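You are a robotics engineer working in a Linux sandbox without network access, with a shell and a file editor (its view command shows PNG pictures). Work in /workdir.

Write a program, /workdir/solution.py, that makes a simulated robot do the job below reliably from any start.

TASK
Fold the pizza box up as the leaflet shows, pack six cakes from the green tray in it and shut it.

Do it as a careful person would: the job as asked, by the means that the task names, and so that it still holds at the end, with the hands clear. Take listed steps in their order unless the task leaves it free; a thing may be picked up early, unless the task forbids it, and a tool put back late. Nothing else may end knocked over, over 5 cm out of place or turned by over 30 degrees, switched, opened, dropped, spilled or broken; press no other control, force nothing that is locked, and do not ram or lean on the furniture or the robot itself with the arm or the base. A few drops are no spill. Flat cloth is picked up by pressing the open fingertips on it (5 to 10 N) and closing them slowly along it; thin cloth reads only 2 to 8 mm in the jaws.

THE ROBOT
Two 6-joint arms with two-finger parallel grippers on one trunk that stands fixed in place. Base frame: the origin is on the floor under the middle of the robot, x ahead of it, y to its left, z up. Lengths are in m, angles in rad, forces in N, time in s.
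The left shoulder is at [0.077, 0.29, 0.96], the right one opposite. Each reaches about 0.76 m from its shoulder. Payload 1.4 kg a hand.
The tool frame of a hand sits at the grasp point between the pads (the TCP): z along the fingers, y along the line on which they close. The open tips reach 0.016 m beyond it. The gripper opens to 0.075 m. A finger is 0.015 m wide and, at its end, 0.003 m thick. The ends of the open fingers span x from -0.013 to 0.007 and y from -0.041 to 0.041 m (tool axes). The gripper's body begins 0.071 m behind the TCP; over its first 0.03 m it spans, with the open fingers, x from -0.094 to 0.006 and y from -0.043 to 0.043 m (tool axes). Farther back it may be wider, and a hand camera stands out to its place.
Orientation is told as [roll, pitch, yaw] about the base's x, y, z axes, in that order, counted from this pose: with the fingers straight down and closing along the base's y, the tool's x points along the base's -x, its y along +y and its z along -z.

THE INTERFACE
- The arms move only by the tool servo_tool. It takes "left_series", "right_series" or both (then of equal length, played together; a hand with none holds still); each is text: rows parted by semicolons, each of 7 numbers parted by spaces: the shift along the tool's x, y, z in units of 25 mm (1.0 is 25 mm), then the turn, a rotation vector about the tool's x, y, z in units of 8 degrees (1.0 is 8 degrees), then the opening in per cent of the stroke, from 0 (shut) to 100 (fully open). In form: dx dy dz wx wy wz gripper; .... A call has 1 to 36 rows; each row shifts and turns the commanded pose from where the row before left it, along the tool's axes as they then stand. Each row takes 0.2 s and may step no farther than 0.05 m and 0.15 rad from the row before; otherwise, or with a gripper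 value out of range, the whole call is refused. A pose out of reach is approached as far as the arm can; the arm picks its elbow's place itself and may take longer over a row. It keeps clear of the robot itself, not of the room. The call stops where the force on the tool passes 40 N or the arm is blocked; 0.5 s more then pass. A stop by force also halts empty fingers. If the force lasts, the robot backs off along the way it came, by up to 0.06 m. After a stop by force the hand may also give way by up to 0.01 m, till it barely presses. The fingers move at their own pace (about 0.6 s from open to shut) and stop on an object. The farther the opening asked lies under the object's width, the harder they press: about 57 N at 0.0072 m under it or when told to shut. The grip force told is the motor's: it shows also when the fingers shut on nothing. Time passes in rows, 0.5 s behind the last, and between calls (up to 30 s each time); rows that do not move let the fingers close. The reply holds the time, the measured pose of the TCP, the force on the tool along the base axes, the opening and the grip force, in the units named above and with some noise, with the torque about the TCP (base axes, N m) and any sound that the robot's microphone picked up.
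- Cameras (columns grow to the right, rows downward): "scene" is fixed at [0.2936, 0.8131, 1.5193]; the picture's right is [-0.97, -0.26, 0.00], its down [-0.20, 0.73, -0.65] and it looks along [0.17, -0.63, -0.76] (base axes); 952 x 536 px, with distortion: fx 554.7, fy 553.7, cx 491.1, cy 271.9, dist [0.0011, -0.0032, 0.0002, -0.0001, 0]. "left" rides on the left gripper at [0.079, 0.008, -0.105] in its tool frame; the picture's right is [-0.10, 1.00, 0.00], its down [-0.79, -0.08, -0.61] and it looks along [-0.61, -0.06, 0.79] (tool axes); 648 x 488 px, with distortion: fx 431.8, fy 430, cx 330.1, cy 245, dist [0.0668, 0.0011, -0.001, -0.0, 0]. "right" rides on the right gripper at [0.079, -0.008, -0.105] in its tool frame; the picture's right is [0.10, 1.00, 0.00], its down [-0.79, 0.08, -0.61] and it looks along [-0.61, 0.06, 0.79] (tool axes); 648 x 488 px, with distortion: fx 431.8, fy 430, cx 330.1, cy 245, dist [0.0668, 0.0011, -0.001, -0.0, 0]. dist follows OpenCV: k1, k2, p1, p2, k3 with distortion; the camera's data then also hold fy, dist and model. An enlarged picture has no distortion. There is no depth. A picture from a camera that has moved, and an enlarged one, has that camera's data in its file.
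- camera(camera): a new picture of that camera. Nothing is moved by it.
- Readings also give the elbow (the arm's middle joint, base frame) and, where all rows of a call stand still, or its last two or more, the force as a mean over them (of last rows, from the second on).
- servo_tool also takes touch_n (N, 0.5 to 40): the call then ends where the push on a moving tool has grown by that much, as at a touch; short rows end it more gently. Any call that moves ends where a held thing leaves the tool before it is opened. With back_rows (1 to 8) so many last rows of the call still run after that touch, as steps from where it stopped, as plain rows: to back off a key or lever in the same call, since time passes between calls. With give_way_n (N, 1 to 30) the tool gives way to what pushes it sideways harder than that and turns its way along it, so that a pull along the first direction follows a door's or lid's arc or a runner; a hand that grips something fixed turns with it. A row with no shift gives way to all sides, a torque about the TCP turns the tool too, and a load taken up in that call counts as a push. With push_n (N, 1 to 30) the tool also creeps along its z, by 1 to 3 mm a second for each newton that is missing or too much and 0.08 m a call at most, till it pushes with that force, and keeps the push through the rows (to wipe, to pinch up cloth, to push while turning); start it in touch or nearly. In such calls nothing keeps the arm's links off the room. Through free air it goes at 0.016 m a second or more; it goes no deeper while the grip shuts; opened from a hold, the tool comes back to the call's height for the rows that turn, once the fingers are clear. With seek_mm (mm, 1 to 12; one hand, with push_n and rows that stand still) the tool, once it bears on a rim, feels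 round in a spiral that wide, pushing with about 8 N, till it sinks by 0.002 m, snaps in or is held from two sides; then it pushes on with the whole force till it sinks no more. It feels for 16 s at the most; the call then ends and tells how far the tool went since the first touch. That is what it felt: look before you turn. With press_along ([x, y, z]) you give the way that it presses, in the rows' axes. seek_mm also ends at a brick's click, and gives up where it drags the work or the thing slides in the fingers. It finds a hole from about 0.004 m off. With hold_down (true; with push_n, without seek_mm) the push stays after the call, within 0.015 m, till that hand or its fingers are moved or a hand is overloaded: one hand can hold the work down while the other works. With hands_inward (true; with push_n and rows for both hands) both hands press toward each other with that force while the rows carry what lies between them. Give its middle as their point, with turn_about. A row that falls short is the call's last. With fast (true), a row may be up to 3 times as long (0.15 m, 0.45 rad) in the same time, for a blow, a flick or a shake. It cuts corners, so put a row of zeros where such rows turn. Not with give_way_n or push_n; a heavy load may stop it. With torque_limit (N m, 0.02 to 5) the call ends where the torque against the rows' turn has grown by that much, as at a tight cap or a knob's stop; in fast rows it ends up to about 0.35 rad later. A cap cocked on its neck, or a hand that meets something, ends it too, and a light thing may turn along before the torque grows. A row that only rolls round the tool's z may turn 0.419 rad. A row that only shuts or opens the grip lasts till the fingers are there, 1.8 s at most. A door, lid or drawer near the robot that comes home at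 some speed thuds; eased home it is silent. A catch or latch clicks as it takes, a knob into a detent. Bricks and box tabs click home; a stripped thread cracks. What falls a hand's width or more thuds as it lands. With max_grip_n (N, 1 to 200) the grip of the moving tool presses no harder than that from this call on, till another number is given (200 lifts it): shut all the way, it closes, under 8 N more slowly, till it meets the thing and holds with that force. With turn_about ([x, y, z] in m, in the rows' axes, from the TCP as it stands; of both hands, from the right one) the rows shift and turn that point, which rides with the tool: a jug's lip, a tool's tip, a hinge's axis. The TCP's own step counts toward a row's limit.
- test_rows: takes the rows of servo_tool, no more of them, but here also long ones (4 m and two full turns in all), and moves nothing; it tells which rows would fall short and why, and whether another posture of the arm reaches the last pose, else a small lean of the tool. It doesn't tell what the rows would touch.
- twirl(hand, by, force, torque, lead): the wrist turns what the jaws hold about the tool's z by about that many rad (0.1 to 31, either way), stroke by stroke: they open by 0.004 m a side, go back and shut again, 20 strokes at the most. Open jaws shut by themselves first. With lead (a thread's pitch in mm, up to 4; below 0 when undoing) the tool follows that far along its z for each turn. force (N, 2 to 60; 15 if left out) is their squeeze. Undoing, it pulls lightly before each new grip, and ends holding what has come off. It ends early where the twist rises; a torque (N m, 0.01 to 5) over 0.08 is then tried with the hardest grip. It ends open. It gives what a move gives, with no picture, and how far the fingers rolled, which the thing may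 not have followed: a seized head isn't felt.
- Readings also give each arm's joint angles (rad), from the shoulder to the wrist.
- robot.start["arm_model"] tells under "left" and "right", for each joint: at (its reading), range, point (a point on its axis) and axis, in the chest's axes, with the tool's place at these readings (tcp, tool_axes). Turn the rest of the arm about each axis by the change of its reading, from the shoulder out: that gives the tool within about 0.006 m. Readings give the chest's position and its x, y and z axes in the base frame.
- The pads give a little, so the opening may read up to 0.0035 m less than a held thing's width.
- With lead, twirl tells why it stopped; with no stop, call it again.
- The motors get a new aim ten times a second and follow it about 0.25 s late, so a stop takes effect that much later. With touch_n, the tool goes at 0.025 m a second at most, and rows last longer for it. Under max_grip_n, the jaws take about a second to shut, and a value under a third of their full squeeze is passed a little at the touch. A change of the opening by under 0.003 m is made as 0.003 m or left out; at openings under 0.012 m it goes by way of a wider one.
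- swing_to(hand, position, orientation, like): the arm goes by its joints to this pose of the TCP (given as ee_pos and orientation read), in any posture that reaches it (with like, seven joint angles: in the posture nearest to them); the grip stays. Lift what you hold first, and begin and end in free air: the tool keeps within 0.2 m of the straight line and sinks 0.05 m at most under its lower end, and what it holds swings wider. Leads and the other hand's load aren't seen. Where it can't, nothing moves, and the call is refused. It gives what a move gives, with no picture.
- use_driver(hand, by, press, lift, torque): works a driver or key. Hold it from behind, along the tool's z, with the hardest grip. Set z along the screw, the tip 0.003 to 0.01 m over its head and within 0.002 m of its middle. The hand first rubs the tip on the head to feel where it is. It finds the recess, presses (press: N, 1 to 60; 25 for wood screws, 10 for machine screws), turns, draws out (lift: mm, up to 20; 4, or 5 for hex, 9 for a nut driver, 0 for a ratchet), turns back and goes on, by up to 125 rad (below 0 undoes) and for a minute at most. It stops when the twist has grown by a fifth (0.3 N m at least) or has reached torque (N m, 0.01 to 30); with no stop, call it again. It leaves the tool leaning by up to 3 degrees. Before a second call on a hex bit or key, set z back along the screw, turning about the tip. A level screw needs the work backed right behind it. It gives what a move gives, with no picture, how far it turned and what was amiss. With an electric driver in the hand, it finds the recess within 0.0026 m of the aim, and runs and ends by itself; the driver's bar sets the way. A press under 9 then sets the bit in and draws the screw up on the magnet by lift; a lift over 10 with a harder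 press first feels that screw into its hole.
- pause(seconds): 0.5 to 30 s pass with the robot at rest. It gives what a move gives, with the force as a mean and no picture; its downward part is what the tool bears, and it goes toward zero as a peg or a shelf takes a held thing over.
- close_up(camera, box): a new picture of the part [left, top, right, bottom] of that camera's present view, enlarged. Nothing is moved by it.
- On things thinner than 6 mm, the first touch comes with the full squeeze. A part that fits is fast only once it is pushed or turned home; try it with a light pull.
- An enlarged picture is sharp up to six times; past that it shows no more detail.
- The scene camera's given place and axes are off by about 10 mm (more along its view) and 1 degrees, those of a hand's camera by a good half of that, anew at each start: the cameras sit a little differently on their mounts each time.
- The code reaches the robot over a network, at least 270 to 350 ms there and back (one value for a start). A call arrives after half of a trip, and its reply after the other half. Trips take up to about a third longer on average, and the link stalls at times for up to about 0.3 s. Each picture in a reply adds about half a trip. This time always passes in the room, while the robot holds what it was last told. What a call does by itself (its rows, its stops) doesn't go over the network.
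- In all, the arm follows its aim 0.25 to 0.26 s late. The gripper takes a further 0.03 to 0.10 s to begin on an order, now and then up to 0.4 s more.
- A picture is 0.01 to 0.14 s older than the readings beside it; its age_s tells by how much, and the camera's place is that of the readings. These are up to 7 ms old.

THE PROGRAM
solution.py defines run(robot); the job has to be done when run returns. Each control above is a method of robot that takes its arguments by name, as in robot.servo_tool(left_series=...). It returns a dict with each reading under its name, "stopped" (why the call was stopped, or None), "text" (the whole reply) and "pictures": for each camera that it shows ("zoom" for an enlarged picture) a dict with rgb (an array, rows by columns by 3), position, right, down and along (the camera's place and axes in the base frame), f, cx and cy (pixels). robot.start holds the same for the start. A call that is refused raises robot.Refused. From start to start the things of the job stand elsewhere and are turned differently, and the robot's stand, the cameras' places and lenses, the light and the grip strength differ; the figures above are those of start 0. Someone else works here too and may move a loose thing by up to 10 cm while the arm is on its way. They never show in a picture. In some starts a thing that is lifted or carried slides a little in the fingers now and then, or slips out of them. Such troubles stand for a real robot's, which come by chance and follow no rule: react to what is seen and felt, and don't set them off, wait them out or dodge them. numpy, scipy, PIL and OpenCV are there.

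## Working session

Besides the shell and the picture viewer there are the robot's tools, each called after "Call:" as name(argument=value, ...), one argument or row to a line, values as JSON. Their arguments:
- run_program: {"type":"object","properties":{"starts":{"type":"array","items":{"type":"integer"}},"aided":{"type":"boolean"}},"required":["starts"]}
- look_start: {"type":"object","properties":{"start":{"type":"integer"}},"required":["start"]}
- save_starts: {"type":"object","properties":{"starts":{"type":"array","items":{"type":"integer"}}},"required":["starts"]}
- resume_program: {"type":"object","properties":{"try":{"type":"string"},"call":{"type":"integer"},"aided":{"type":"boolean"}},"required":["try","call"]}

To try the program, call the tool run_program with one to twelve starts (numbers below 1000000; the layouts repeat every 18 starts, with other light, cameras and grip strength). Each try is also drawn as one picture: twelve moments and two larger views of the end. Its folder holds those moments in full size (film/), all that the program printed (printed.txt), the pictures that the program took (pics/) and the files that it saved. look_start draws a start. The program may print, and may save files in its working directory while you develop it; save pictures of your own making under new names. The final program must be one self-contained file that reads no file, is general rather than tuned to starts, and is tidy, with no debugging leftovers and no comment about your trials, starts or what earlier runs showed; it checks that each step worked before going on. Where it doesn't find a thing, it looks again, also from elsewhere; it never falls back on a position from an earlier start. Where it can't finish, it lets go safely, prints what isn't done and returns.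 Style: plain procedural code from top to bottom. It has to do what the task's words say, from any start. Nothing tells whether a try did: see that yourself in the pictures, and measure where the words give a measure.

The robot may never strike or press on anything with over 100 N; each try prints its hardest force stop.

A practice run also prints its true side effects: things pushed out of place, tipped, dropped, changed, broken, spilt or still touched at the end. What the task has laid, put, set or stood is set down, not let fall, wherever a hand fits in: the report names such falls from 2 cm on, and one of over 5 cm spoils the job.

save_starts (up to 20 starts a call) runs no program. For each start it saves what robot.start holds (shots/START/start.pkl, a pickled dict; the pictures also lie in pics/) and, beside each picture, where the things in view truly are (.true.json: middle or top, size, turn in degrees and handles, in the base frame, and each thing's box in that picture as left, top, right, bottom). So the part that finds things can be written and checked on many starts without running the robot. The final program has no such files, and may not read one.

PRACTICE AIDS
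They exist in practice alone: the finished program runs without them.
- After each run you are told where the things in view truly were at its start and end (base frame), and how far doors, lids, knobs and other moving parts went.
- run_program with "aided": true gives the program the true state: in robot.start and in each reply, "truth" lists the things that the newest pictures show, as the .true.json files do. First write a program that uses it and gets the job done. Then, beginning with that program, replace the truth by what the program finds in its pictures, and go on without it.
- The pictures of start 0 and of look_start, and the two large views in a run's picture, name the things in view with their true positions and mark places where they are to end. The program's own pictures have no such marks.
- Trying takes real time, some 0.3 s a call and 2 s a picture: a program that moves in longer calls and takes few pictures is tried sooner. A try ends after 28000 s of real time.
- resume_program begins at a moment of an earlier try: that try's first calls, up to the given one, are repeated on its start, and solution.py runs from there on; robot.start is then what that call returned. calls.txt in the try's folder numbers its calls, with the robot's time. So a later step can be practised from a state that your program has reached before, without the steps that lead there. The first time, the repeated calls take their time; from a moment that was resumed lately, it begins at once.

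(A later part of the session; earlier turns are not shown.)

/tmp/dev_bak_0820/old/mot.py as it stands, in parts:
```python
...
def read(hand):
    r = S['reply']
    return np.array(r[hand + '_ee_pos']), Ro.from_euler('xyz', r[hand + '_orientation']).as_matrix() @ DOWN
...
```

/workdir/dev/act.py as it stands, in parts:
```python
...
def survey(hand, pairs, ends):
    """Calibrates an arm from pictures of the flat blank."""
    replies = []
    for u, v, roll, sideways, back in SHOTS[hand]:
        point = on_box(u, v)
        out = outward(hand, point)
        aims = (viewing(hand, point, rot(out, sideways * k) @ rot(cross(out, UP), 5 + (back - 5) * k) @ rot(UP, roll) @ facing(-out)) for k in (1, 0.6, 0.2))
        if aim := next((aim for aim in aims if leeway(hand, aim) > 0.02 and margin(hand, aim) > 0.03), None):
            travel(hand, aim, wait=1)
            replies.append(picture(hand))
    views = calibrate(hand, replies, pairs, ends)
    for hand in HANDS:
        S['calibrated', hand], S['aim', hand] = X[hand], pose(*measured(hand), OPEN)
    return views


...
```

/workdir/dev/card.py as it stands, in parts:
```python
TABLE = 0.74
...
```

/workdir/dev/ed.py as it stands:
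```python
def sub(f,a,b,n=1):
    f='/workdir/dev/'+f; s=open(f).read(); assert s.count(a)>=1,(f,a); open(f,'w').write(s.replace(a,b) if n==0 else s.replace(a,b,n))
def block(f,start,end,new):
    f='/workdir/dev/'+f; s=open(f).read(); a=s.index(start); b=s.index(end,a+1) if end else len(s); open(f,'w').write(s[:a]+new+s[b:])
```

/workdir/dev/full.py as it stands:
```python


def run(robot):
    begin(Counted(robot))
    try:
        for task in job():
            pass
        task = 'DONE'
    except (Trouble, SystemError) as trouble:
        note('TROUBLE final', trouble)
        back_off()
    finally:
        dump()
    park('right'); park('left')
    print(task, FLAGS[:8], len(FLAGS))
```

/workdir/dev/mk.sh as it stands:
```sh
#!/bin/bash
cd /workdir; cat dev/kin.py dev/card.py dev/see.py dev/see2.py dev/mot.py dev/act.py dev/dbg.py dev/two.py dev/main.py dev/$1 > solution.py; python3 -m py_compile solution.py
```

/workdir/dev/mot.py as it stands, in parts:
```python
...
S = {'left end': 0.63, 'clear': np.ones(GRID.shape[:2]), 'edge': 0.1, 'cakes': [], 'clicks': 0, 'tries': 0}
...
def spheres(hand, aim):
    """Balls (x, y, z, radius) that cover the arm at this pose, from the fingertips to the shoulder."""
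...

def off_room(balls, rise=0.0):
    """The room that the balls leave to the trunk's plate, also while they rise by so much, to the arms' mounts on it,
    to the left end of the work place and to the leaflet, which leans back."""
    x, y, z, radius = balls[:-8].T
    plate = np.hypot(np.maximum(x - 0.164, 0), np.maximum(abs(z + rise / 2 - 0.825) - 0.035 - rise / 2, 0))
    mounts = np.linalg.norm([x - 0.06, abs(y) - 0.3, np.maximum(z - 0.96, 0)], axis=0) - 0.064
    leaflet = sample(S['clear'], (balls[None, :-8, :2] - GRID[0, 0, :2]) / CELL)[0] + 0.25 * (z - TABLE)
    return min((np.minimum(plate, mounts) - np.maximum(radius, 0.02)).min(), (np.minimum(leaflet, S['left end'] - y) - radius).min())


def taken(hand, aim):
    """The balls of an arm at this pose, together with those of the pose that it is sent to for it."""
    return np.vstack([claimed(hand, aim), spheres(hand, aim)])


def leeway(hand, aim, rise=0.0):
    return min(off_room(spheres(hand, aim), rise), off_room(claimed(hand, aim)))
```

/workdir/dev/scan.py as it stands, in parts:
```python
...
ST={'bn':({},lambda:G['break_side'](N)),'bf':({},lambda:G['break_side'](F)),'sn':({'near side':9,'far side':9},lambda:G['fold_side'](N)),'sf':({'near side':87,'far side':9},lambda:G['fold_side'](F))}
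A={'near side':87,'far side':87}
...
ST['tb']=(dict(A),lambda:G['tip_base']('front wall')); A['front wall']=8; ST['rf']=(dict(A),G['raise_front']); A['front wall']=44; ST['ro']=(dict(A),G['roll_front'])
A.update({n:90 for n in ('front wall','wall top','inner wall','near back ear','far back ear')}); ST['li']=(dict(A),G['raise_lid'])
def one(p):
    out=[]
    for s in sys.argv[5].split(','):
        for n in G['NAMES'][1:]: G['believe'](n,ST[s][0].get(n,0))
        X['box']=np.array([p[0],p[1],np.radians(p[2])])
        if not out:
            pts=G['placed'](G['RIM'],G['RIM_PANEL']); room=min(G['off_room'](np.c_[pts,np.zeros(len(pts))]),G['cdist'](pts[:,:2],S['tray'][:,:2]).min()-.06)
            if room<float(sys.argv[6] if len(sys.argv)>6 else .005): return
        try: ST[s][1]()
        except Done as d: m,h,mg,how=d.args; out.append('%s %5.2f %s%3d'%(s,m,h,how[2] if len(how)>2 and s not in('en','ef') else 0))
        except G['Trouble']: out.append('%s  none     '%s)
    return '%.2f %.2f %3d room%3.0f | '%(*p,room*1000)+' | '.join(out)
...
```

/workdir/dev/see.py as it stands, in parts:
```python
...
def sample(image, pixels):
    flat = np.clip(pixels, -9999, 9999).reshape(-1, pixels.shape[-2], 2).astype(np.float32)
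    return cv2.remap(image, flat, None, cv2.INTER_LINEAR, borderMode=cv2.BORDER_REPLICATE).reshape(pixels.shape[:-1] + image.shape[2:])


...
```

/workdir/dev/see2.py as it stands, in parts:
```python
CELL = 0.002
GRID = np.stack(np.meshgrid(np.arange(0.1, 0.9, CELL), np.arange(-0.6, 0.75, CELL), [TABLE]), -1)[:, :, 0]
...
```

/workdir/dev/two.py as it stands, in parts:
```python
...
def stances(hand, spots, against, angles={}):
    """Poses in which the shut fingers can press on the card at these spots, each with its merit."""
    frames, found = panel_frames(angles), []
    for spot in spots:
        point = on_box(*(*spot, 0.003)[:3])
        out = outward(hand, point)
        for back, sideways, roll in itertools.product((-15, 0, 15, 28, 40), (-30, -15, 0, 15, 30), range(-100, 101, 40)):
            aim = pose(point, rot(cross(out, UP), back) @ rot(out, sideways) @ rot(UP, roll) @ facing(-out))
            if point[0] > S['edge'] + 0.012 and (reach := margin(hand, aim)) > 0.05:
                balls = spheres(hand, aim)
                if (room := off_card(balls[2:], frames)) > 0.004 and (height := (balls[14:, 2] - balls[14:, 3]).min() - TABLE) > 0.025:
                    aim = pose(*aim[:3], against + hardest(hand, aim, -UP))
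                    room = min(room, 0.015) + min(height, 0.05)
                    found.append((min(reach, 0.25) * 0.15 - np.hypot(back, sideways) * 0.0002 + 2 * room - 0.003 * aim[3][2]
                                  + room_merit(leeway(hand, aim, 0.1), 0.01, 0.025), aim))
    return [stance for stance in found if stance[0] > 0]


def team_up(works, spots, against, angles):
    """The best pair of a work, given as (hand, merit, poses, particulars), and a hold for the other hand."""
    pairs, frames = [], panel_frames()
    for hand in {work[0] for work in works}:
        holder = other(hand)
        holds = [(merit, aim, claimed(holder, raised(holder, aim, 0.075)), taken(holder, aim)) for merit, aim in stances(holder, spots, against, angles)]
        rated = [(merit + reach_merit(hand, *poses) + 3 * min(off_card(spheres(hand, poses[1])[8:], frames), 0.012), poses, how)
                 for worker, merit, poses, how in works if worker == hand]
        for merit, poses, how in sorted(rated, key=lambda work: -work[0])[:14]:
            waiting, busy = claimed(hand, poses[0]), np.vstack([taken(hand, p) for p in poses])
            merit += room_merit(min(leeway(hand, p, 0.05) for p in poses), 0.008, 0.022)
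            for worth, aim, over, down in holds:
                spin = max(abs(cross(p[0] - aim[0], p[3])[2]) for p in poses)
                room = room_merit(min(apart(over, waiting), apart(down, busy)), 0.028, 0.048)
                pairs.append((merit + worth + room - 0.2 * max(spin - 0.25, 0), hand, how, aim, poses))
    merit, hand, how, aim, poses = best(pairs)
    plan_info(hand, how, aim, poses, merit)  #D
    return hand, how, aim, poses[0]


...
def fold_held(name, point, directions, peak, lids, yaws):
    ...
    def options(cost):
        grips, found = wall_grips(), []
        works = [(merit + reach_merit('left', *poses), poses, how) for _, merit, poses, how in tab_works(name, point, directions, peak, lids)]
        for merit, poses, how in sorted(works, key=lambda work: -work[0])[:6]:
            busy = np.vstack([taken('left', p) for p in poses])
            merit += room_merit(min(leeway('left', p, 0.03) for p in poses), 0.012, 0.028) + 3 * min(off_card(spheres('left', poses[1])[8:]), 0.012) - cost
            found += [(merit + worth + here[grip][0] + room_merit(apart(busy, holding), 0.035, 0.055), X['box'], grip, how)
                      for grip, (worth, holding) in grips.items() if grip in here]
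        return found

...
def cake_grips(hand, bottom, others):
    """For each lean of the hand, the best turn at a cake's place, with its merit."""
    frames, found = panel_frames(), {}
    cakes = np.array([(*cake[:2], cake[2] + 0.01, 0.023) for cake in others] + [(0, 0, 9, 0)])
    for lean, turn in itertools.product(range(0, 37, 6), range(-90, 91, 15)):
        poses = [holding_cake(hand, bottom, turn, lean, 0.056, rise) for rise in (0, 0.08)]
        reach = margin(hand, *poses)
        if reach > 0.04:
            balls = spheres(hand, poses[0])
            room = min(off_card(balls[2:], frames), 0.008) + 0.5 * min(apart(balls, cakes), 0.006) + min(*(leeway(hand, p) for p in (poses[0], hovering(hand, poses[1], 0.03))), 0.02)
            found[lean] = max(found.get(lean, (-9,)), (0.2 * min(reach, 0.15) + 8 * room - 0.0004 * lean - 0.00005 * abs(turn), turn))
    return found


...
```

View /tmp/a.png

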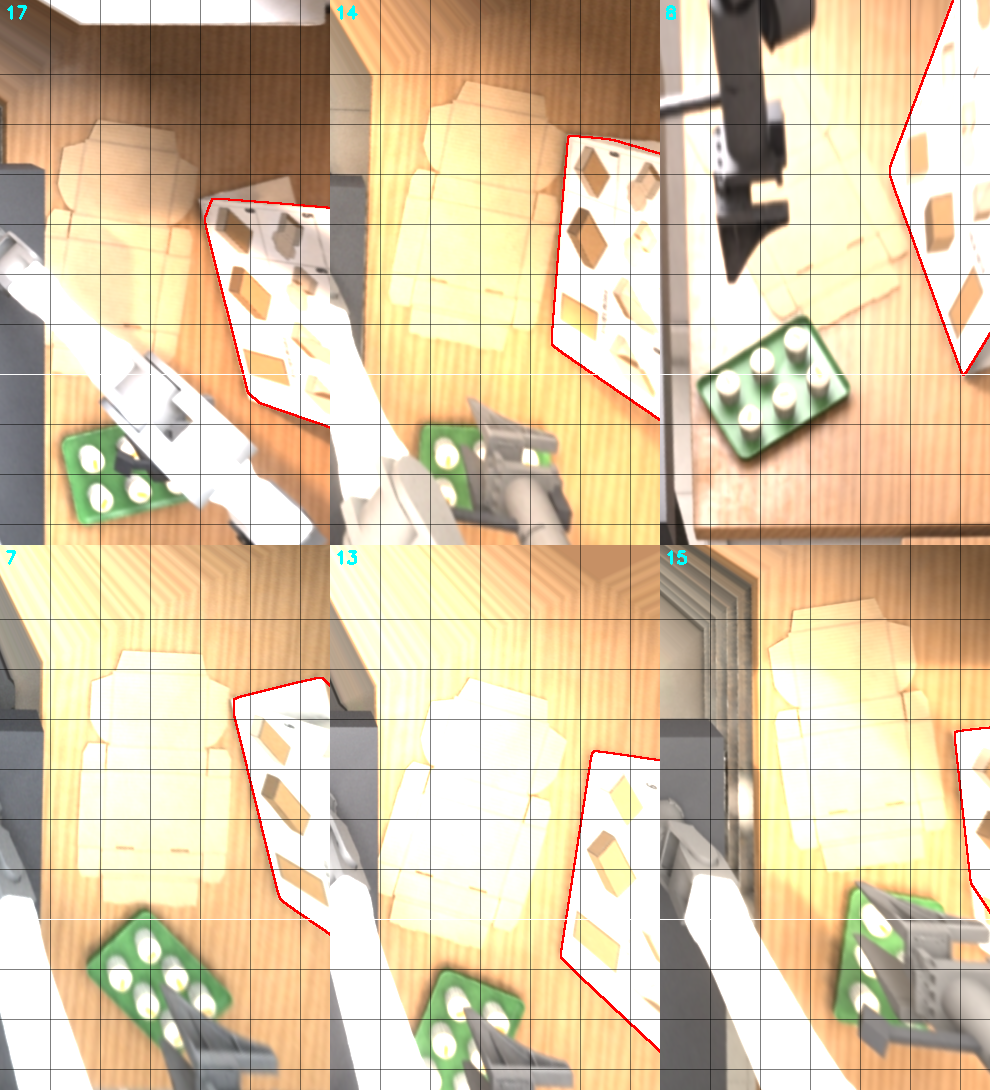

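```bash
cd /workdir; python3 - <<'E'
exec(open('/workdir/dev/ed.py').read())
block('mot.py','def off_room(','def taken(','''def off_room(balls):
    """The room that the balls leave to the trunk and the arms' mounts on it, which the robot keeps even its fingers well off,
    to the left end of the work place and to the leaflet, which leans back."""
    x, y, z, radius = balls[:-8].T
    trunk = np.linalg.norm(np.maximum([x - 0.164, abs(y) - 0.43, z - 0.86], 0), axis=0)
    mounts = np.linalg.norm([x - 0.06, abs(y) - 0.3, np.maximum(z - 0.96, 0)], axis=0) - 0.064
    leaflet = sample(S['clear'], (balls[None, :-8, :2] - GRID[0, 0, :2]) / CELL)[0] + 0.25 * (z - TABLE)
    return min((np.minimum(trunk, mounts) - np.maximum(radius, 0.02 * (radius > 0))).min(), (np.minimum(leaflet, S['left end'] - y) - radius).min())


''')
sub('mot.py',"def leeway(hand, aim, rise=0.0):\n    return min(off_room(spheres(hand, aim), rise),","def leeway(hand, aim):\n    return min(off_room(spheres(hand, aim)),")
sub('two.py',"leeway(hand, aim, 0.1)","leeway(hand, aim)"); sub('two.py',"leeway(hand, p, 0.05)","leeway(hand, p)"); sub('two.py',"leeway('left', p, 0.03)","leeway('left', p)")
sub('scan.py',"A.update({n:90 for n in ('front wall','wall top','inner wall','near back ear','far back ear')});","""def be(u):
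    works=G['tab_works'](('far' if u>0 else 'near')+' back ear',(u*.127,.118),[G['rot'](G['UP'],-u*t)@[-u,0,0] for t in (12,0,-12)],156,[0])
    G['get_ready'](works,[(x,-.077,.055) for x in (-.08,-.04,.04,.08)]+[(x,-.04) for x in (-.06,.06)])
A.update({n:90 for n in ('front wall','wall top','inner wall')}); ST['kn']=(dict(A),lambda:be(-1)); A['near back ear']=90; ST['kf']=(dict(A),lambda:be(1)); A['far back ear']=90;""")
sub('scan.py',"not in('en','ef')","not in('en','ef','kn','kf')")
E
sh dev/mk.sh full.py; export OMP_NUM_THREADS=1; time python3 dev/scan.py 3 .37,.40,.43 .12,.2,.28 0,17 kn,kf;  python3 dev/scan.py 17 .33,.35,.37 .1,.16,.22 8,16 bn,bf,sn,sf 0
```

```text
0.37 0.12   0 room 65 | kn  0.42 l  0 | kf  0.43 l  0
0.37 0.20   0 room 65 | kn  0.41 l  0 | kf  0.43 l  0
0.37 0.28   0 room 46 | kn  0.40 l  0 | kf  0.42 l  0
0.37 0.28  17 room 13 | kn  0.26 l  0 | kf  0.42 l  0
0.40 0.12   0 room 68 | kn  0.42 l  0 | kf  0.42 l  0
0.40 0.12  17 room 26 | kn  0.38 l  0 | kf  0.43 l  0
0.40 0.20   0 room 95 | kn  0.42 l  0 | kf  0.42 l  0
0.40 0.20  17 room 26 | kn  0.40 l  0 | kf  0.43 l  0
0.40 0.28   0 room 46 | kn  0.41 l  0 | kf  0.41 l  0
0.40 0.28  17 room 37 | kn  0.39 l  0 | kf  0.41 l  0
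0.43 0.12   0 room 66 | kn  0.43 l  0 | kf  0.41 l  0
0.43 0.12  17 room 46 | kn  0.39 l  0 | kf  0.42 l  0
0.43 0.20   0 room 74 | kn  0.42 l  0 | kf  0.42 l  0
0.43 0.20  17 room 56 | kn  0.41 l  0 | kf  0.42 l  0
0.43 0.28   0 room 46 | kn  0.41 l  0 | kf  0.40 l  0
0.43 0.28  17 room 37 | kn  0.41 l  0 | kf  0.40 l  0
0.33 0.10  16 room  0 | bn  0.42 l -6 | bf -0.22 r-12 | sn -0.22 r-12 | sf  0.36 r 42
0.33 0.16   8 room  0 | bn  0.38 l -6 | bf -0.23 r-24 | sn -0.23 r-30 | sf  0.35 r 42
0.33 0.16  16 room  0 | bn  0.42 l -6 | bf -0.23 r-18 | sn -0.23 r-30 | sf  0.32 l-12
0.33 0.22   8 room  0 | bn  0.38 l  0 | bf -0.23 r-24 | sn -0.24 r-30 | sf  0.29 l -6
0.33 0.22  16 room  0 | bn  0.40 l  0 | bf -0.21 r-36 | sn -0.17 r-42 | sf  0.33 l-12
0.35 0.16   8 room 11 | bn  0.40 l  0 | bf -0.09 r-36 | sn -0.08 r-36 | sf  0.33 r 42
0.35 0.16  16 room  0 | bn  0.39 l-12 | bf  0.15 r-36 | sn  0.22 r-42 | sf  0.33 l-18
0.35 0.22   8 room 14 | bn  0.23 l  0 | bf -0.10 l  0 | sn -0.06 r-42 | sf -0.03 l -6
0.35 0.22  16 room  0 | bn  0.15 l -6 | bf  0.14 r-36 | sn  0.22 r-42 | sf  0.08 l -6
0.37 0.16   8 room  9 | bn  0.13 l -6 | bf  0.33 r-36 | sn  0.31 r-30 | sf  0.07 r 42
0.37 0.16  16 room  0 | bn  0.05 l-12 | bf  0.36 r-30 | sn  0.36 r-24 | sf -0.00 l-24
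real	0m24.591s
user	0m44.562s
sys	0m0.323s
```

```bash
cd /workdir && ls dev && wc -l dev/*.py && cat dev/mk.sh && cat dev/main.py dev/full.py
```

```text
act.py
card.py
dbg.py
e16.py
e17.py
e18.py
e19.py
e20.py
e21.py
e22.py
e23.py
e24.py
e25.py
e26.py
e27.py
e28.py
e29.py
e30.py
e31.py
e32.py
e33.py
e34.py
e35.py
e36.py
ed.py
flapgeo.py
full.py
geo.py
kin.py
lay.py
lg.py
main.py
mk.sh
mock.py
mot.py
old
old_pinch.py
old_wall.py
ov.py
plan.py
rl.py
scan.py
see.py
see2.py
sheet.py
two.py
two_v1.py
util.py
   209 dev/act.py
    97 dev/card.py
   113 dev/dbg.py
     5 dev/e16.py
     6 dev/e17.py
    14 dev/e18.py
     7 dev/e19.py
     6 dev/e20.py
    27 dev/e21.py
     5 dev/e22.py
    11 dev/e23.py
     8 dev/e24.py
     6 dev/e25.py
     6 dev/e26.py
     7 dev/e27.py
     7 dev/e28.py
    15 dev/e29.py
     8 dev/e30.py
    23 dev/e31.py
    10 dev/e32.py
     8 dev/e33.py
     6 dev/e34.py
    16 dev/e35.py
    23 dev/e36.py
     4 dev/ed.py
    18 dev/flapgeo.py
    15 dev/full.py
    17 dev/geo.py
    65 dev/kin.py
    13 dev/lay.py
     6 dev/lg.py
    96 dev/main.py
    50 dev/mock.py
   163 dev/mot.py
    33 dev/old_pinch.py
    25 dev/old_wall.py
    31 dev/ov.py
    12 dev/plan.py
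     6 dev/rl.py
    35 dev/scan.py
   276 dev/see.py
    70 dev/see2.py
    14 dev/sheet.py
   718 dev/two.py
   538 dev/two_v1.py
    19 dev/util.py
  2867 total
#!/bin/bash
cd /workdir; cat dev/kin.py dev/card.py dev/see.py dev/see2.py dev/mot.py dev/act.py dev/dbg.py dev/two.py dev/main.py dev/$1 > solution.py; python3 -m py_compile solution.py


def back_off():
    """After a mishap, the hands open a little, draw back and rise."""
    for hand in HANDS:
        resync(hand, min(S['reply'][hand + '_grip_width'] + 0.014, OPEN))
    for move in (lambda hand: S['aim', hand], lambda hand: hovering(hand, S['aim', hand], 0.05), lifted):
        try:
            play({hand: through(hand, [move(hand)], 0.02) + [move(hand)] * 3 for hand in HANDS}, max_grip_n=200)
        except Trouble:
            pass


def attempt(step, *arguments):
    try:
        step(*arguments)
    except Trouble as trouble:
        note('TROUBLE', trouble)  #D
        back_off()


def bring(move, *wishes):
    """Moves the box till it stands about as well as it can."""
    for _ in range(3):
        place, cost, present = best_place(*wishes)
        if present < cost + 0.022:
            return
        stage('bring %s %.3f -> %.3f' % (np.round(place * [1000, 1000, 57.3]), present, cost), 0)  #D
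        attempt(move, place)
        inspect()


def achieve(what, done, step, verify, place=None, tries=4):
    """Brings the box to its place, does a step and looks at the result, till it is done."""
    for S['tries'] in range(tries):
        if done():
            return
        if place:
            bring(*place)
        stage(what, S['tries'])  #D
        attempt(step)
        verify()
    if not done():
        raise Trouble(what)


def fold(name, least, step, place=None, bearers=()):
    achieve('folding the ' + name, lambda: angle_of(name) >= least, step, lambda: inspect(*bearers, name), place)


def check_front_wall():
    rolls = [(90, 90)] + [(0, 0), (40, 10), (45, 55)] * (S['clicks'] < 2)
    inspect('front wall', guesses=[{'wall top': top, 'inner wall': inner} for top, inner in rolls])


def count_cakes():
    if len(S['cakes']) != 6:
        inspect()
        S['cakes'] = []
        note_cakes(overview('right', on_box(0, 0), 0, 0.36))
        find_cakes()


def job():
    flat, formed, lid = (drag, (0.39, 0.22, 17)), (carry, (0.42, 0.115, 0)), ('back wall', 'lid')
    yield 'find the box and the cakes'
    get_bearings()
    find_cakes()
    S['tray'] = np.array(S['cakes'])
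    yield 'fold up the sides'
    fold('near side', 6, lambda: break_side('near'), (*flat, (-0.119, -0.06)))
    fold('far side', 6, lambda: break_side('far'), (*flat, (-0.119, -0.06)))
    for where in ('near', 'far'):
        fold(where + ' side', 76, lambda: fold_side(where), (*flat, (-0.119, -0.06)))
    yield 'fold in the front ears'
    for where in ('near', 'far'):
        fold(where + ' front ear', 68, lambda: fold_front_ear(where), flat, [where + ' side'])
    yield 'raise the front wall and roll it over'
    fold('front wall', 5, lambda: tip_base('front wall'), flat)
    fold('front wall', 30, raise_front, flat)
    achieve('rolling over the front wall', lambda: angle_of('front wall') > 82 and S['clicks'] >= 2, roll_front, check_front_wall)
    yield 'fold in the back ears'
    for where in ('near', 'far'):
        fold(where + ' back ear', 72, lambda: fold_back_ear(where))
    yield 'raise the back wall and the lid'
    achieve('raising the lid', lambda: angle_of('back wall') > 15 and angle_of('lid') > 30, raise_lid, lambda: inspect(*lid), formed)
    yield 'fold in the wings and the lid flap'
    for where in ('near', 'far'):
        fold(where + ' wing', 80, lambda: fold_wing(where), None, lid)
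    fold('lid flap', 42, fold_lid_flap, None, lid)
    yield 'pack the cakes'
    bring(*formed)
    achieve('packing the cakes', lambda: not free_slots(), pack_cake, count_cakes, None, 12)
    yield 'shut the lid'
    inspect(*lid)
    achieve('shutting the lid', lambda: angle_of('back wall') > 78 and angle_of('lid') > 82, shut_lid, lambda: inspect(*lid))


def run(robot):
    begin(Counted(robot))
    try:
        for task in job():
            pass
        task = 'DONE'
    except (Trouble, SystemError) as trouble:
        note('TROUBLE final', trouble)
        back_off()
    finally:
        dump()
    park('right'); park('left')
    print(task, FLAGS[:8], len(FLAGS))
```

```bash
cd /workdir && cat dev/kin.py dev/card.py dev/mot.py
```

```text
import itertools
import re
import numpy as np
import cv2
from scipy.optimize import least_squares
from scipy.spatial.distance import cdist
from scipy.spatial.transform import Rotation

HANDS = ('left', 'right')
SHOULDER = {'left': np.array([0.06, 0.3, 0.96]), 'right': np.array([0.06, -0.3, 0.96])}
UP = np.array([0.0, 0.0, 1.0])
DOWN = np.diag([-1.0, 1.0, -1.0])
TIP = np.array([0.0, 0.0, 0.016])
WRIST = np.array([-0.0441, 0.0, -0.1825])
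STIFFNESS = np.array([80.0, 80.0, 80.0, 10.0, 10.0, 10.0])


def turned(vector):
    return cv2.Rodrigues(np.asarray(vector, float))[0]


def rot(axis, degrees):
    return turned(unit(axis) * np.radians(degrees))


def cross(a, b):
    return np.array([a[1] * b[2] - a[2] * b[1], a[2] * b[0] - a[0] * b[2], a[0] * b[1] - a[1] * b[0]])


def unit(v):
    return np.asarray(v, float) / np.linalg.norm(v)


def joints(hand, tip, R):
    """Joint angles for a fingertip pose, and the least margin to a limit (negative: out of reach)."""
    w = tip + R @ WRIST - SHOULDER[hand]
    turn = np.arctan2(w[1], w[0])
    out = np.array([np.cos(turn), np.sin(turn), 0.0])
    pitch = np.arctan2(R[:, 2] @ out, R[2, 2]) % (2 * np.pi)
    swing = np.arcsin(np.clip(R[:, 2] @ cross(UP, out), -1, 1))
    axis = np.sin(pitch) * UP - np.cos(pitch) * out
    roll = np.arctan2(axis @ R[:, 1], -axis @ R[:, 0])
    r, h = w @ out - 0.02 - 0.074 * np.sin(pitch), w[2] - 0.074 * np.cos(pitch)
    span = np.hypot(r, h)
    bend = np.arccos(np.clip((span ** 2 - 0.264 ** 2 - 0.2522 ** 2) / (2 * 0.264 * 0.2522), -1, 1))
    lift = np.arctan2(r, h) - np.arctan2(0.2522 * np.sin(bend), 0.264 + 0.2522 * np.cos(bend))
    elbow = bend + 0.2405
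    wrist = pitch - lift - elbow
    margin = min(2.059 - lift, 3.054 - elbow, 1.535 - abs(wrist), 1.535 - abs(swing), 2.059 - abs(roll), (0.5162 - span) * 8)
    return np.array([turn, lift, elbow, wrist, swing, roll]), margin


def chain(hand, q):
    """Fingertip pose, joint places and joint axes for the given joint angles."""
    out = np.array([np.cos(q[0]), np.sin(q[0]), 0.0])
    side = cross(UP, out)
    points = [SHOULDER[hand], SHOULDER[hand] + 0.02 * out]
    for length, angle in [(0.264, q[1]), (0.2522, q[1] + q[2] - 0.2405), (0.074, q[1] + q[2] + q[3])]:
        along = np.sin(angle) * out + np.cos(angle) * UP
        points.append(points[-1] + length * along)
    axis = cross(along, side)
    z = np.cos(q[4]) * along + np.sin(q[4]) * side
    x = -np.cos(q[5]) * axis + np.sin(q[5]) * cross(axis, z)
    R = np.array([x, cross(z, x), z]).T
    return points[-1] - R @ WRIST, R, np.array(points + points[-1:]), np.array([UP, side, side, side, axis, z])


TABLE = 0.74
HALF_CARD = 0.0015


def blank():
    """Panels of the flat blank as name: (parent, outline in m). An outline starts with its hinge and runs anticlockwise.
    The box frame has u across the blank, v from the front wall to the lid and z up."""
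    panels = {
        'base': (None, [(-101.5, -81.5), (101.5, -81.5), (101.5, 81.5), (-101.5, 81.5)]),
        'front wall': ('base', [(101.5, -81.5), (-101.5, -81.5), (-101.5, -132.5), (101.5, -132.5)]),
        'wall top': ('front wall', [(97.3, -132.5), (-97.3, -132.5), (-97.1, -139.5), (97.1, -139.5)]),
        'inner wall': ('wall top', [(97.1, -139.5), (-97.1, -139.5), (-95.1, -188), (-73, -188), (-71.4, -191), (-39.8, -191), (-38, -188),
                                    (38, -188), (39.8, -191), (71.4, -191), (73, -188), (95.1, -188)]),
        'back wall': ('base', [(-101.5, 81.5), (101.5, 81.5), (101.5, 132.5), (-101.5, 132.5)]),
        'lid': ('back wall', [(-97.5, 132.5), (97.5, 132.5), (97.5, 285.8), (-97.5, 285.8)]),
        'lid flap': ('lid', [(-92, 285.8), (92, 285.8), (80.7, 328.8), (-80.7, 328.8)])}
    for name, parent, outline in [
            ('side', 'base', [(101.5, 78.3), (101.5, -78.3), (152.4, -78.3), (152.4, 78.3)]),
            ('front ear', 'side', [(150.6, -78.3), (104.8, -78.3), (104.8, -136.5), (140, -136.5), (150.6, -117)]),
            ('back ear', 'side', [(104.8, 78.3), (150.6, 78.3), (150.6, 117), (140, 136.5), (104.8, 136.5)]),
            ('wing', 'lid', [(97.5, 279), (97.5, 137.8), (104.7, 139), (113, 144), (124, 156), (140.6, 186), (140.6, 262)])]:
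        mirrored = [(-u, v) for u, v in outline[1::-1] + outline[:1:-1]]
        for where, points in (('far ', outline), ('near ', mirrored)):
            panels[where + name] = (where + parent if parent == 'side' else parent, points)
    return {name: (parent, np.array([(u / 1000, v / 1000, HALF_CARD) for u, v in points])) for name, (parent, points) in panels.items()}


PANELS = blank()


def inside(outline, points):
    hull = outline if len(outline) < 12 else outline[[0, 1, 2, -1]]
    edges = np.roll(hull, -1, 0) - hull
    d = points[:, None] - hull
    return (edges[:, 0] * d[..., 1] - edges[:, 1] * d[..., 0] > 0).all(1)


def rims():
    """Points along the panels' outlines, the direction into the card at each, its panel and, on a crease, the panel that hinges there."""
    slots = [np.array([(u, -0.0735, HALF_CARD), (u + 0.0365, -0.0735, HALF_CARD), (u + 0.0365, -0.0785, HALF_CARD), (u, -0.0785, HALF_CARD)])
             for u in (-0.074, 0.0375)]
    points = []
    for k, outline in [*enumerate(OUTLINES), *((0, slot) for slot in slots)]:
        for a, b in zip(outline, np.roll(outline, -1, 0)):
            n, inward = int(np.linalg.norm(b - a) / 0.005), np.cross(UP, unit(b - a))
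            for p in (a + (b - a) * (i + 0.5) / n for i in range(n)):
                hinges = [max(k, j) for j, other in enumerate(OUTLINES) if j != k and inside(other, (p - 0.001 * inward)[None])[0]]
                points.append((p, inward, k, max(hinges, default=0)))
    return [np.array(column) for column in zip(*points)]


NAMES, OUTLINES = list(PANELS), [outline for _, outline in PANELS.values()]
BOUNDS = [np.array([end(outline, 0) for outline in OUTLINES]) for end in (np.min, np.max)]
RIM, RIM_INWARD, RIM_PANEL, RIM_HINGE = rims()

# What is estimated from pictures: the box's place (x, y, turn), its hinge angles (degrees), each arm's errors
# (joint offsets, shift of its base, its camera's seat) and the wobble of one view.
X = {'box': np.zeros(3), 'left': np.zeros(15), 'right': np.zeros(15), 'wobble': np.zeros(6), **{name: np.zeros(1) for name in NAMES[1:]}}


def angle_of(name):
    return X[name][0]


def believe(name, angle):
    X[name] = np.array([angle], float)


def box_frame():
    return np.array([*X['box'][:2], TABLE]), turned(UP * X['box'][2])


def on_box(u, v, z=0.0):
    origin, B = box_frame()
    return origin + B @ [u, v, z]


def panel_frames(angles={}):
    """Turn and shift that take each panel from the flat blank to where it is, or would be with these hinge angles."""
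    frames = {'base': box_frame()[::-1]}
    for name in NAMES[1:]:
        parent, outline = PANELS[name]
        A, a = frames[parent]
        R = rot(outline[1] - outline[0], angles.get(name, angle_of(name)))
        frames[name] = A @ R, a + A @ (outline[0] - R @ outline[0])
    return [np.array(column) for column in zip(*frames.values())]


def lineage(name):
    return [name] + lineage(PANELS[name][0]) if name else []


def placed(points, panels, frames=None):
    turns, shifts = frames or panel_frames()
    return np.einsum('nij,nj->ni', turns[panels], points) + shifts[panels]


# The robot's last reply, what each hand was last told, and what is known of the work place.
S = {'left end': 0.63, 'clear': np.ones(GRID.shape[:2]), 'edge': 0.1, 'cakes': [], 'clicks': 0, 'tries': 0}
FRICTION = np.array([0.0035, 0.015, 0.011, 0.012, 0.009, 0.008])
FLEX = np.array([0.0005, 0.0005, 0.00025])


class Trouble(Exception):
    pass


def pose(tip, R, grip=0.0, push=(0, 0, 0), twist=(0, 0, 0)):
    """What a hand is to do: fingertip place, axes, opening (m), and the force and torque it is to exert."""
    return np.array(tip, float), R, grip, np.array([*push, *twist], float)


def measured(hand):
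    return true_pose(hand, *read_pose(S['reply'], hand))


def resync(hand, grip):
    S['aim', hand] = pose(*measured(hand), grip)
    S['sent', hand] = read_pose(S['reply'], hand)
    S['slack', hand], S['trim', hand], S['unsure', hand] = np.zeros(6), np.zeros(3), 1.0


def take_stock(hand, reply):
    """Rows are steps from the commanded pose, which a stop changes; an arm at rest in free air shows where that pose now is."""
    sent, read = (joints(hand, *p)[0] for p in (S['sent', hand], read_pose(reply, hand)))
    S['sent', hand] = chain(hand, sent + S['unsure', hand] * (read + S['slack', hand] - sent))[:2]
    S['unsure', hand] = max(0.2, S['unsure', hand] / 2)


def begin(robot):
    S['robot'], S['reply'] = robot, robot.start
    for hand in HANDS:
        resync(hand, min(0.075, robot.start[hand + '_grip_width']))


def readings(hand, aim):
    """The joint readings at which the hand truly is at this pose, and their margin to a limit."""
    q, margin = joints(hand, aim[0] - X[hand][6:9], aim[1])
    q = q - joint_errors(hand, q)
    return q, min(margin + 0.1, joints(hand, *chain(hand, q)[:2])[1])


def strained(hand, aim, slack=0.0):
    """The pose to ask of the soft arm so that it comes to `aim` and pushes as wanted there."""
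    q = readings(hand, (aim[0] + FLEX * aim[3][:3], aim[1]))[0]
    tip, _, points, axes = chain(hand, q)
    torque = np.cross(axes, tip - points) @ aim[3][:3] + axes @ aim[3][3:]
    return pose(*chain(hand, q + torque / STIFFNESS + slack)[:2], aim[2])


def command(hand, aim):
    moved = readings(hand, aim)[0] - readings(hand, S['aim', hand])[0]
    S['slack', hand] = np.clip(S['slack', hand] + 3 * moved, -FRICTION, FRICTION)
    return strained(hand, (aim[0] + S['trim', hand], *aim[1:]), S['slack', hand])[:2]


def between(a, b, step, turn):
    w = Rotation.from_matrix(a[1].T @ b[1]).as_rotvec()
    n = int(np.ceil(max(1e-6, np.linalg.norm(b[0] - a[0]) / step, np.linalg.norm(w) / turn, np.linalg.norm(b[3][:3] - a[3][:3]) / 3)))
    return [(a[0] + (b[0] - a[0]) * k, a[1] @ Rotation.from_rotvec(w * k).as_matrix(), a[2] + (b[2] - a[2]) * k, a[3] + (b[3] - a[3]) * k)
            for k in np.arange(1, n + 1) / n]


def through(hand, poses, step=0.03, turn=0.1):
    poses = [S['aim', hand], *poses]
    return [p for a, b in zip(poses, poses[1:]) for p in between(a, b, step, turn)]


def row(hand, aim):
    (a, A), (b, B) = S['sent', hand], command(hand, aim)
    shift = A.T @ (b - B @ TIP - a + A @ TIP)
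    turn = Rotation.from_matrix(A.T @ B).as_rotvec()
    part = min(1.0, 0.049 / max(np.linalg.norm(shift), 1e-9), 0.148 / max(np.linalg.norm(turn), 1e-9))
    B = A @ Rotation.from_rotvec(turn * part).as_matrix()
    S['sent', hand], S['aim', hand] = (a - A @ TIP + A @ shift * part + B @ TIP, B), aim
    return ' '.join('%.5f' % x for x in [*shift * part / 0.025, *np.degrees(turn * part) / 8, np.clip(aim[2] / 0.00075, 0, 100)])


def play(paths, carrying=False, again=True, **options):
    """Runs the hands along their lists of poses, while a hand that has none keeps up its push."""
    paths = {hand: paths.get(hand, [S['aim', hand]]) for hand in HANDS if hand in paths or S['aim', hand][3].any()}
    n = max(len(path) for path in paths.values())
    paths = {hand: path + path[-1:] * (n - len(path)) for hand, path in paths.items()}
    check(paths)  #D
    series = {hand + '_series': ';'.join(row(hand, aim) for aim in path[:36]) for hand, path in paths.items()}
    reply = S['reply'] = S['robot'].servo_tool(**series, **options)
    S['clicks'] += reply['text'].count('click')
    log()  #D
    astray = [hand for hand in HANDS if reply['stopped'] or hand + ' hand out of reach' in reply['text']]
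    for hand in astray:
        resync(hand, S['aim', hand][2])
    slipped = re.search(r'row (\d+).*left the tool', reply['stopped'] or '')
    if reply['stopped'] and (carrying or not slipped):
        raise Trouble(reply['stopped'])
    done = int(slipped[1]) - 1 if slipped else min(n - bool(astray and again), 36)
    if done < n:
        play({hand: path[done:done + 1] * 2 * bool(astray) + path[done:] for hand, path in paths.items()}, carrying, not astray, **options)


def go(hand, *poses, step=0.03, turn=0.1, wait=0, **options):
    play({hand: through(hand, poses, step, turn) + [poses[-1]] * wait}, **options)


def settle(hand, *poses, **options):
    """Goes through these poses in free air and from then on makes up for what the soft arm lies off the last."""
    go(hand, *poses, wait=2, **options)
    S['trim', hand] = np.clip(S['trim', hand] + poses[-1][0] - measured(hand)[0], -0.015, 0.015)


FINGER_BALLS = [(-0.003, 0.003, -0.006, 0.006), (-0.012, 0.007, -0.03, 0.011), (-0.012, 0.012, -0.062, 0.016), (-0.04, 0.01, -0.062, 0.014),
                (-0.072, 0.01, -0.075, 0.013), (-0.01, 0.025, -0.095, 0.018), (-0.075, 0.025, -0.095, 0.018)]
HAND_BALLS = [(x, y, -0.105, 0.021) for x in (-0.014, -0.074) for y in (-0.024, 0.024)] + [
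    (-0.044, 0, -0.135, 0.032), (-0.044, 0, -0.17, 0.034), (0.087, 0, -0.13, 0.024), (0.04, 0, -0.135, 0.01)]


def spheres(hand, aim):
    """Balls (x, y, z, radius) that cover the arm at this pose, from the fingertips to the shoulder."""
    tip, R, gap = aim[:3]
    _, _, points, axes = chain(hand, joints(hand, tip, R)[0])
    balls = np.array([(x, side * (y + gap / 2), z, r) for x, y, z, r in FINGER_BALLS for side in (-1, 1)] + HAND_BALLS)
    balls[:, :3] = tip + balls[:, :3] @ R.T
    arm = [points[4] + axes[4] * 0.05 * np.sign(axes[4] @ (points[1] - points[0] + UP * 0.02))]
    arm += [points[k] + (points[k - 1] - points[k]) * (i + 1) / n for k, n in ((4, 2), (3, 6), (2, 6)) for i in range(n)]
    return np.vstack([balls, np.c_[arm, np.full(len(arm), 0.036)]])


def claimed(hand, aim):
    """The balls where the robot takes the arm to be when it is sent to this pose."""
    return spheres(hand, strained(hand, aim))


def apart(a, b):
    return (cdist(a[:, :3], b[:, :3]) - a[:, 3:] - b[:, 3]).min()


def off_card(balls, frames=None):
    turns, shifts = frames or panel_frames()
    local = np.einsum('kji,nkj->nki', turns, balls[:, None, :3] - shifts)
    return (np.linalg.norm(local - np.clip(local, *BOUNDS), axis=2) - balls[:, 3:]).min()


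def off_room(balls):
    """The room that the balls leave to the trunk and the arms' mounts on it, which the robot keeps even its fingers well off,
    to the left end of the work place and to the leaflet, which leans back."""
    x, y, z, radius = balls[:-8].T
    trunk = np.linalg.norm(np.maximum([x - 0.164, abs(y) - 0.43, z - 0.86], 0), axis=0)
    mounts = np.linalg.norm([x - 0.06, abs(y) - 0.3, np.maximum(z - 0.96, 0)], axis=0) - 0.064
    leaflet = sample(S['clear'], (balls[None, :-8, :2] - GRID[0, 0, :2]) / CELL)[0] + 0.25 * (z - TABLE)
    return min((np.minimum(trunk, mounts) - np.maximum(radius, 0.02 * (radius > 0))).min(), (np.minimum(leaflet, S['left end'] - y) - radius).min())


def taken(hand, aim):
    """The balls of an arm at this pose, together with those of the pose that it is sent to for it."""
    return np.vstack([claimed(hand, aim), spheres(hand, aim)])


def leeway(hand, aim):
    return min(off_room(spheres(hand, aim)), off_room(claimed(hand, aim)))
```

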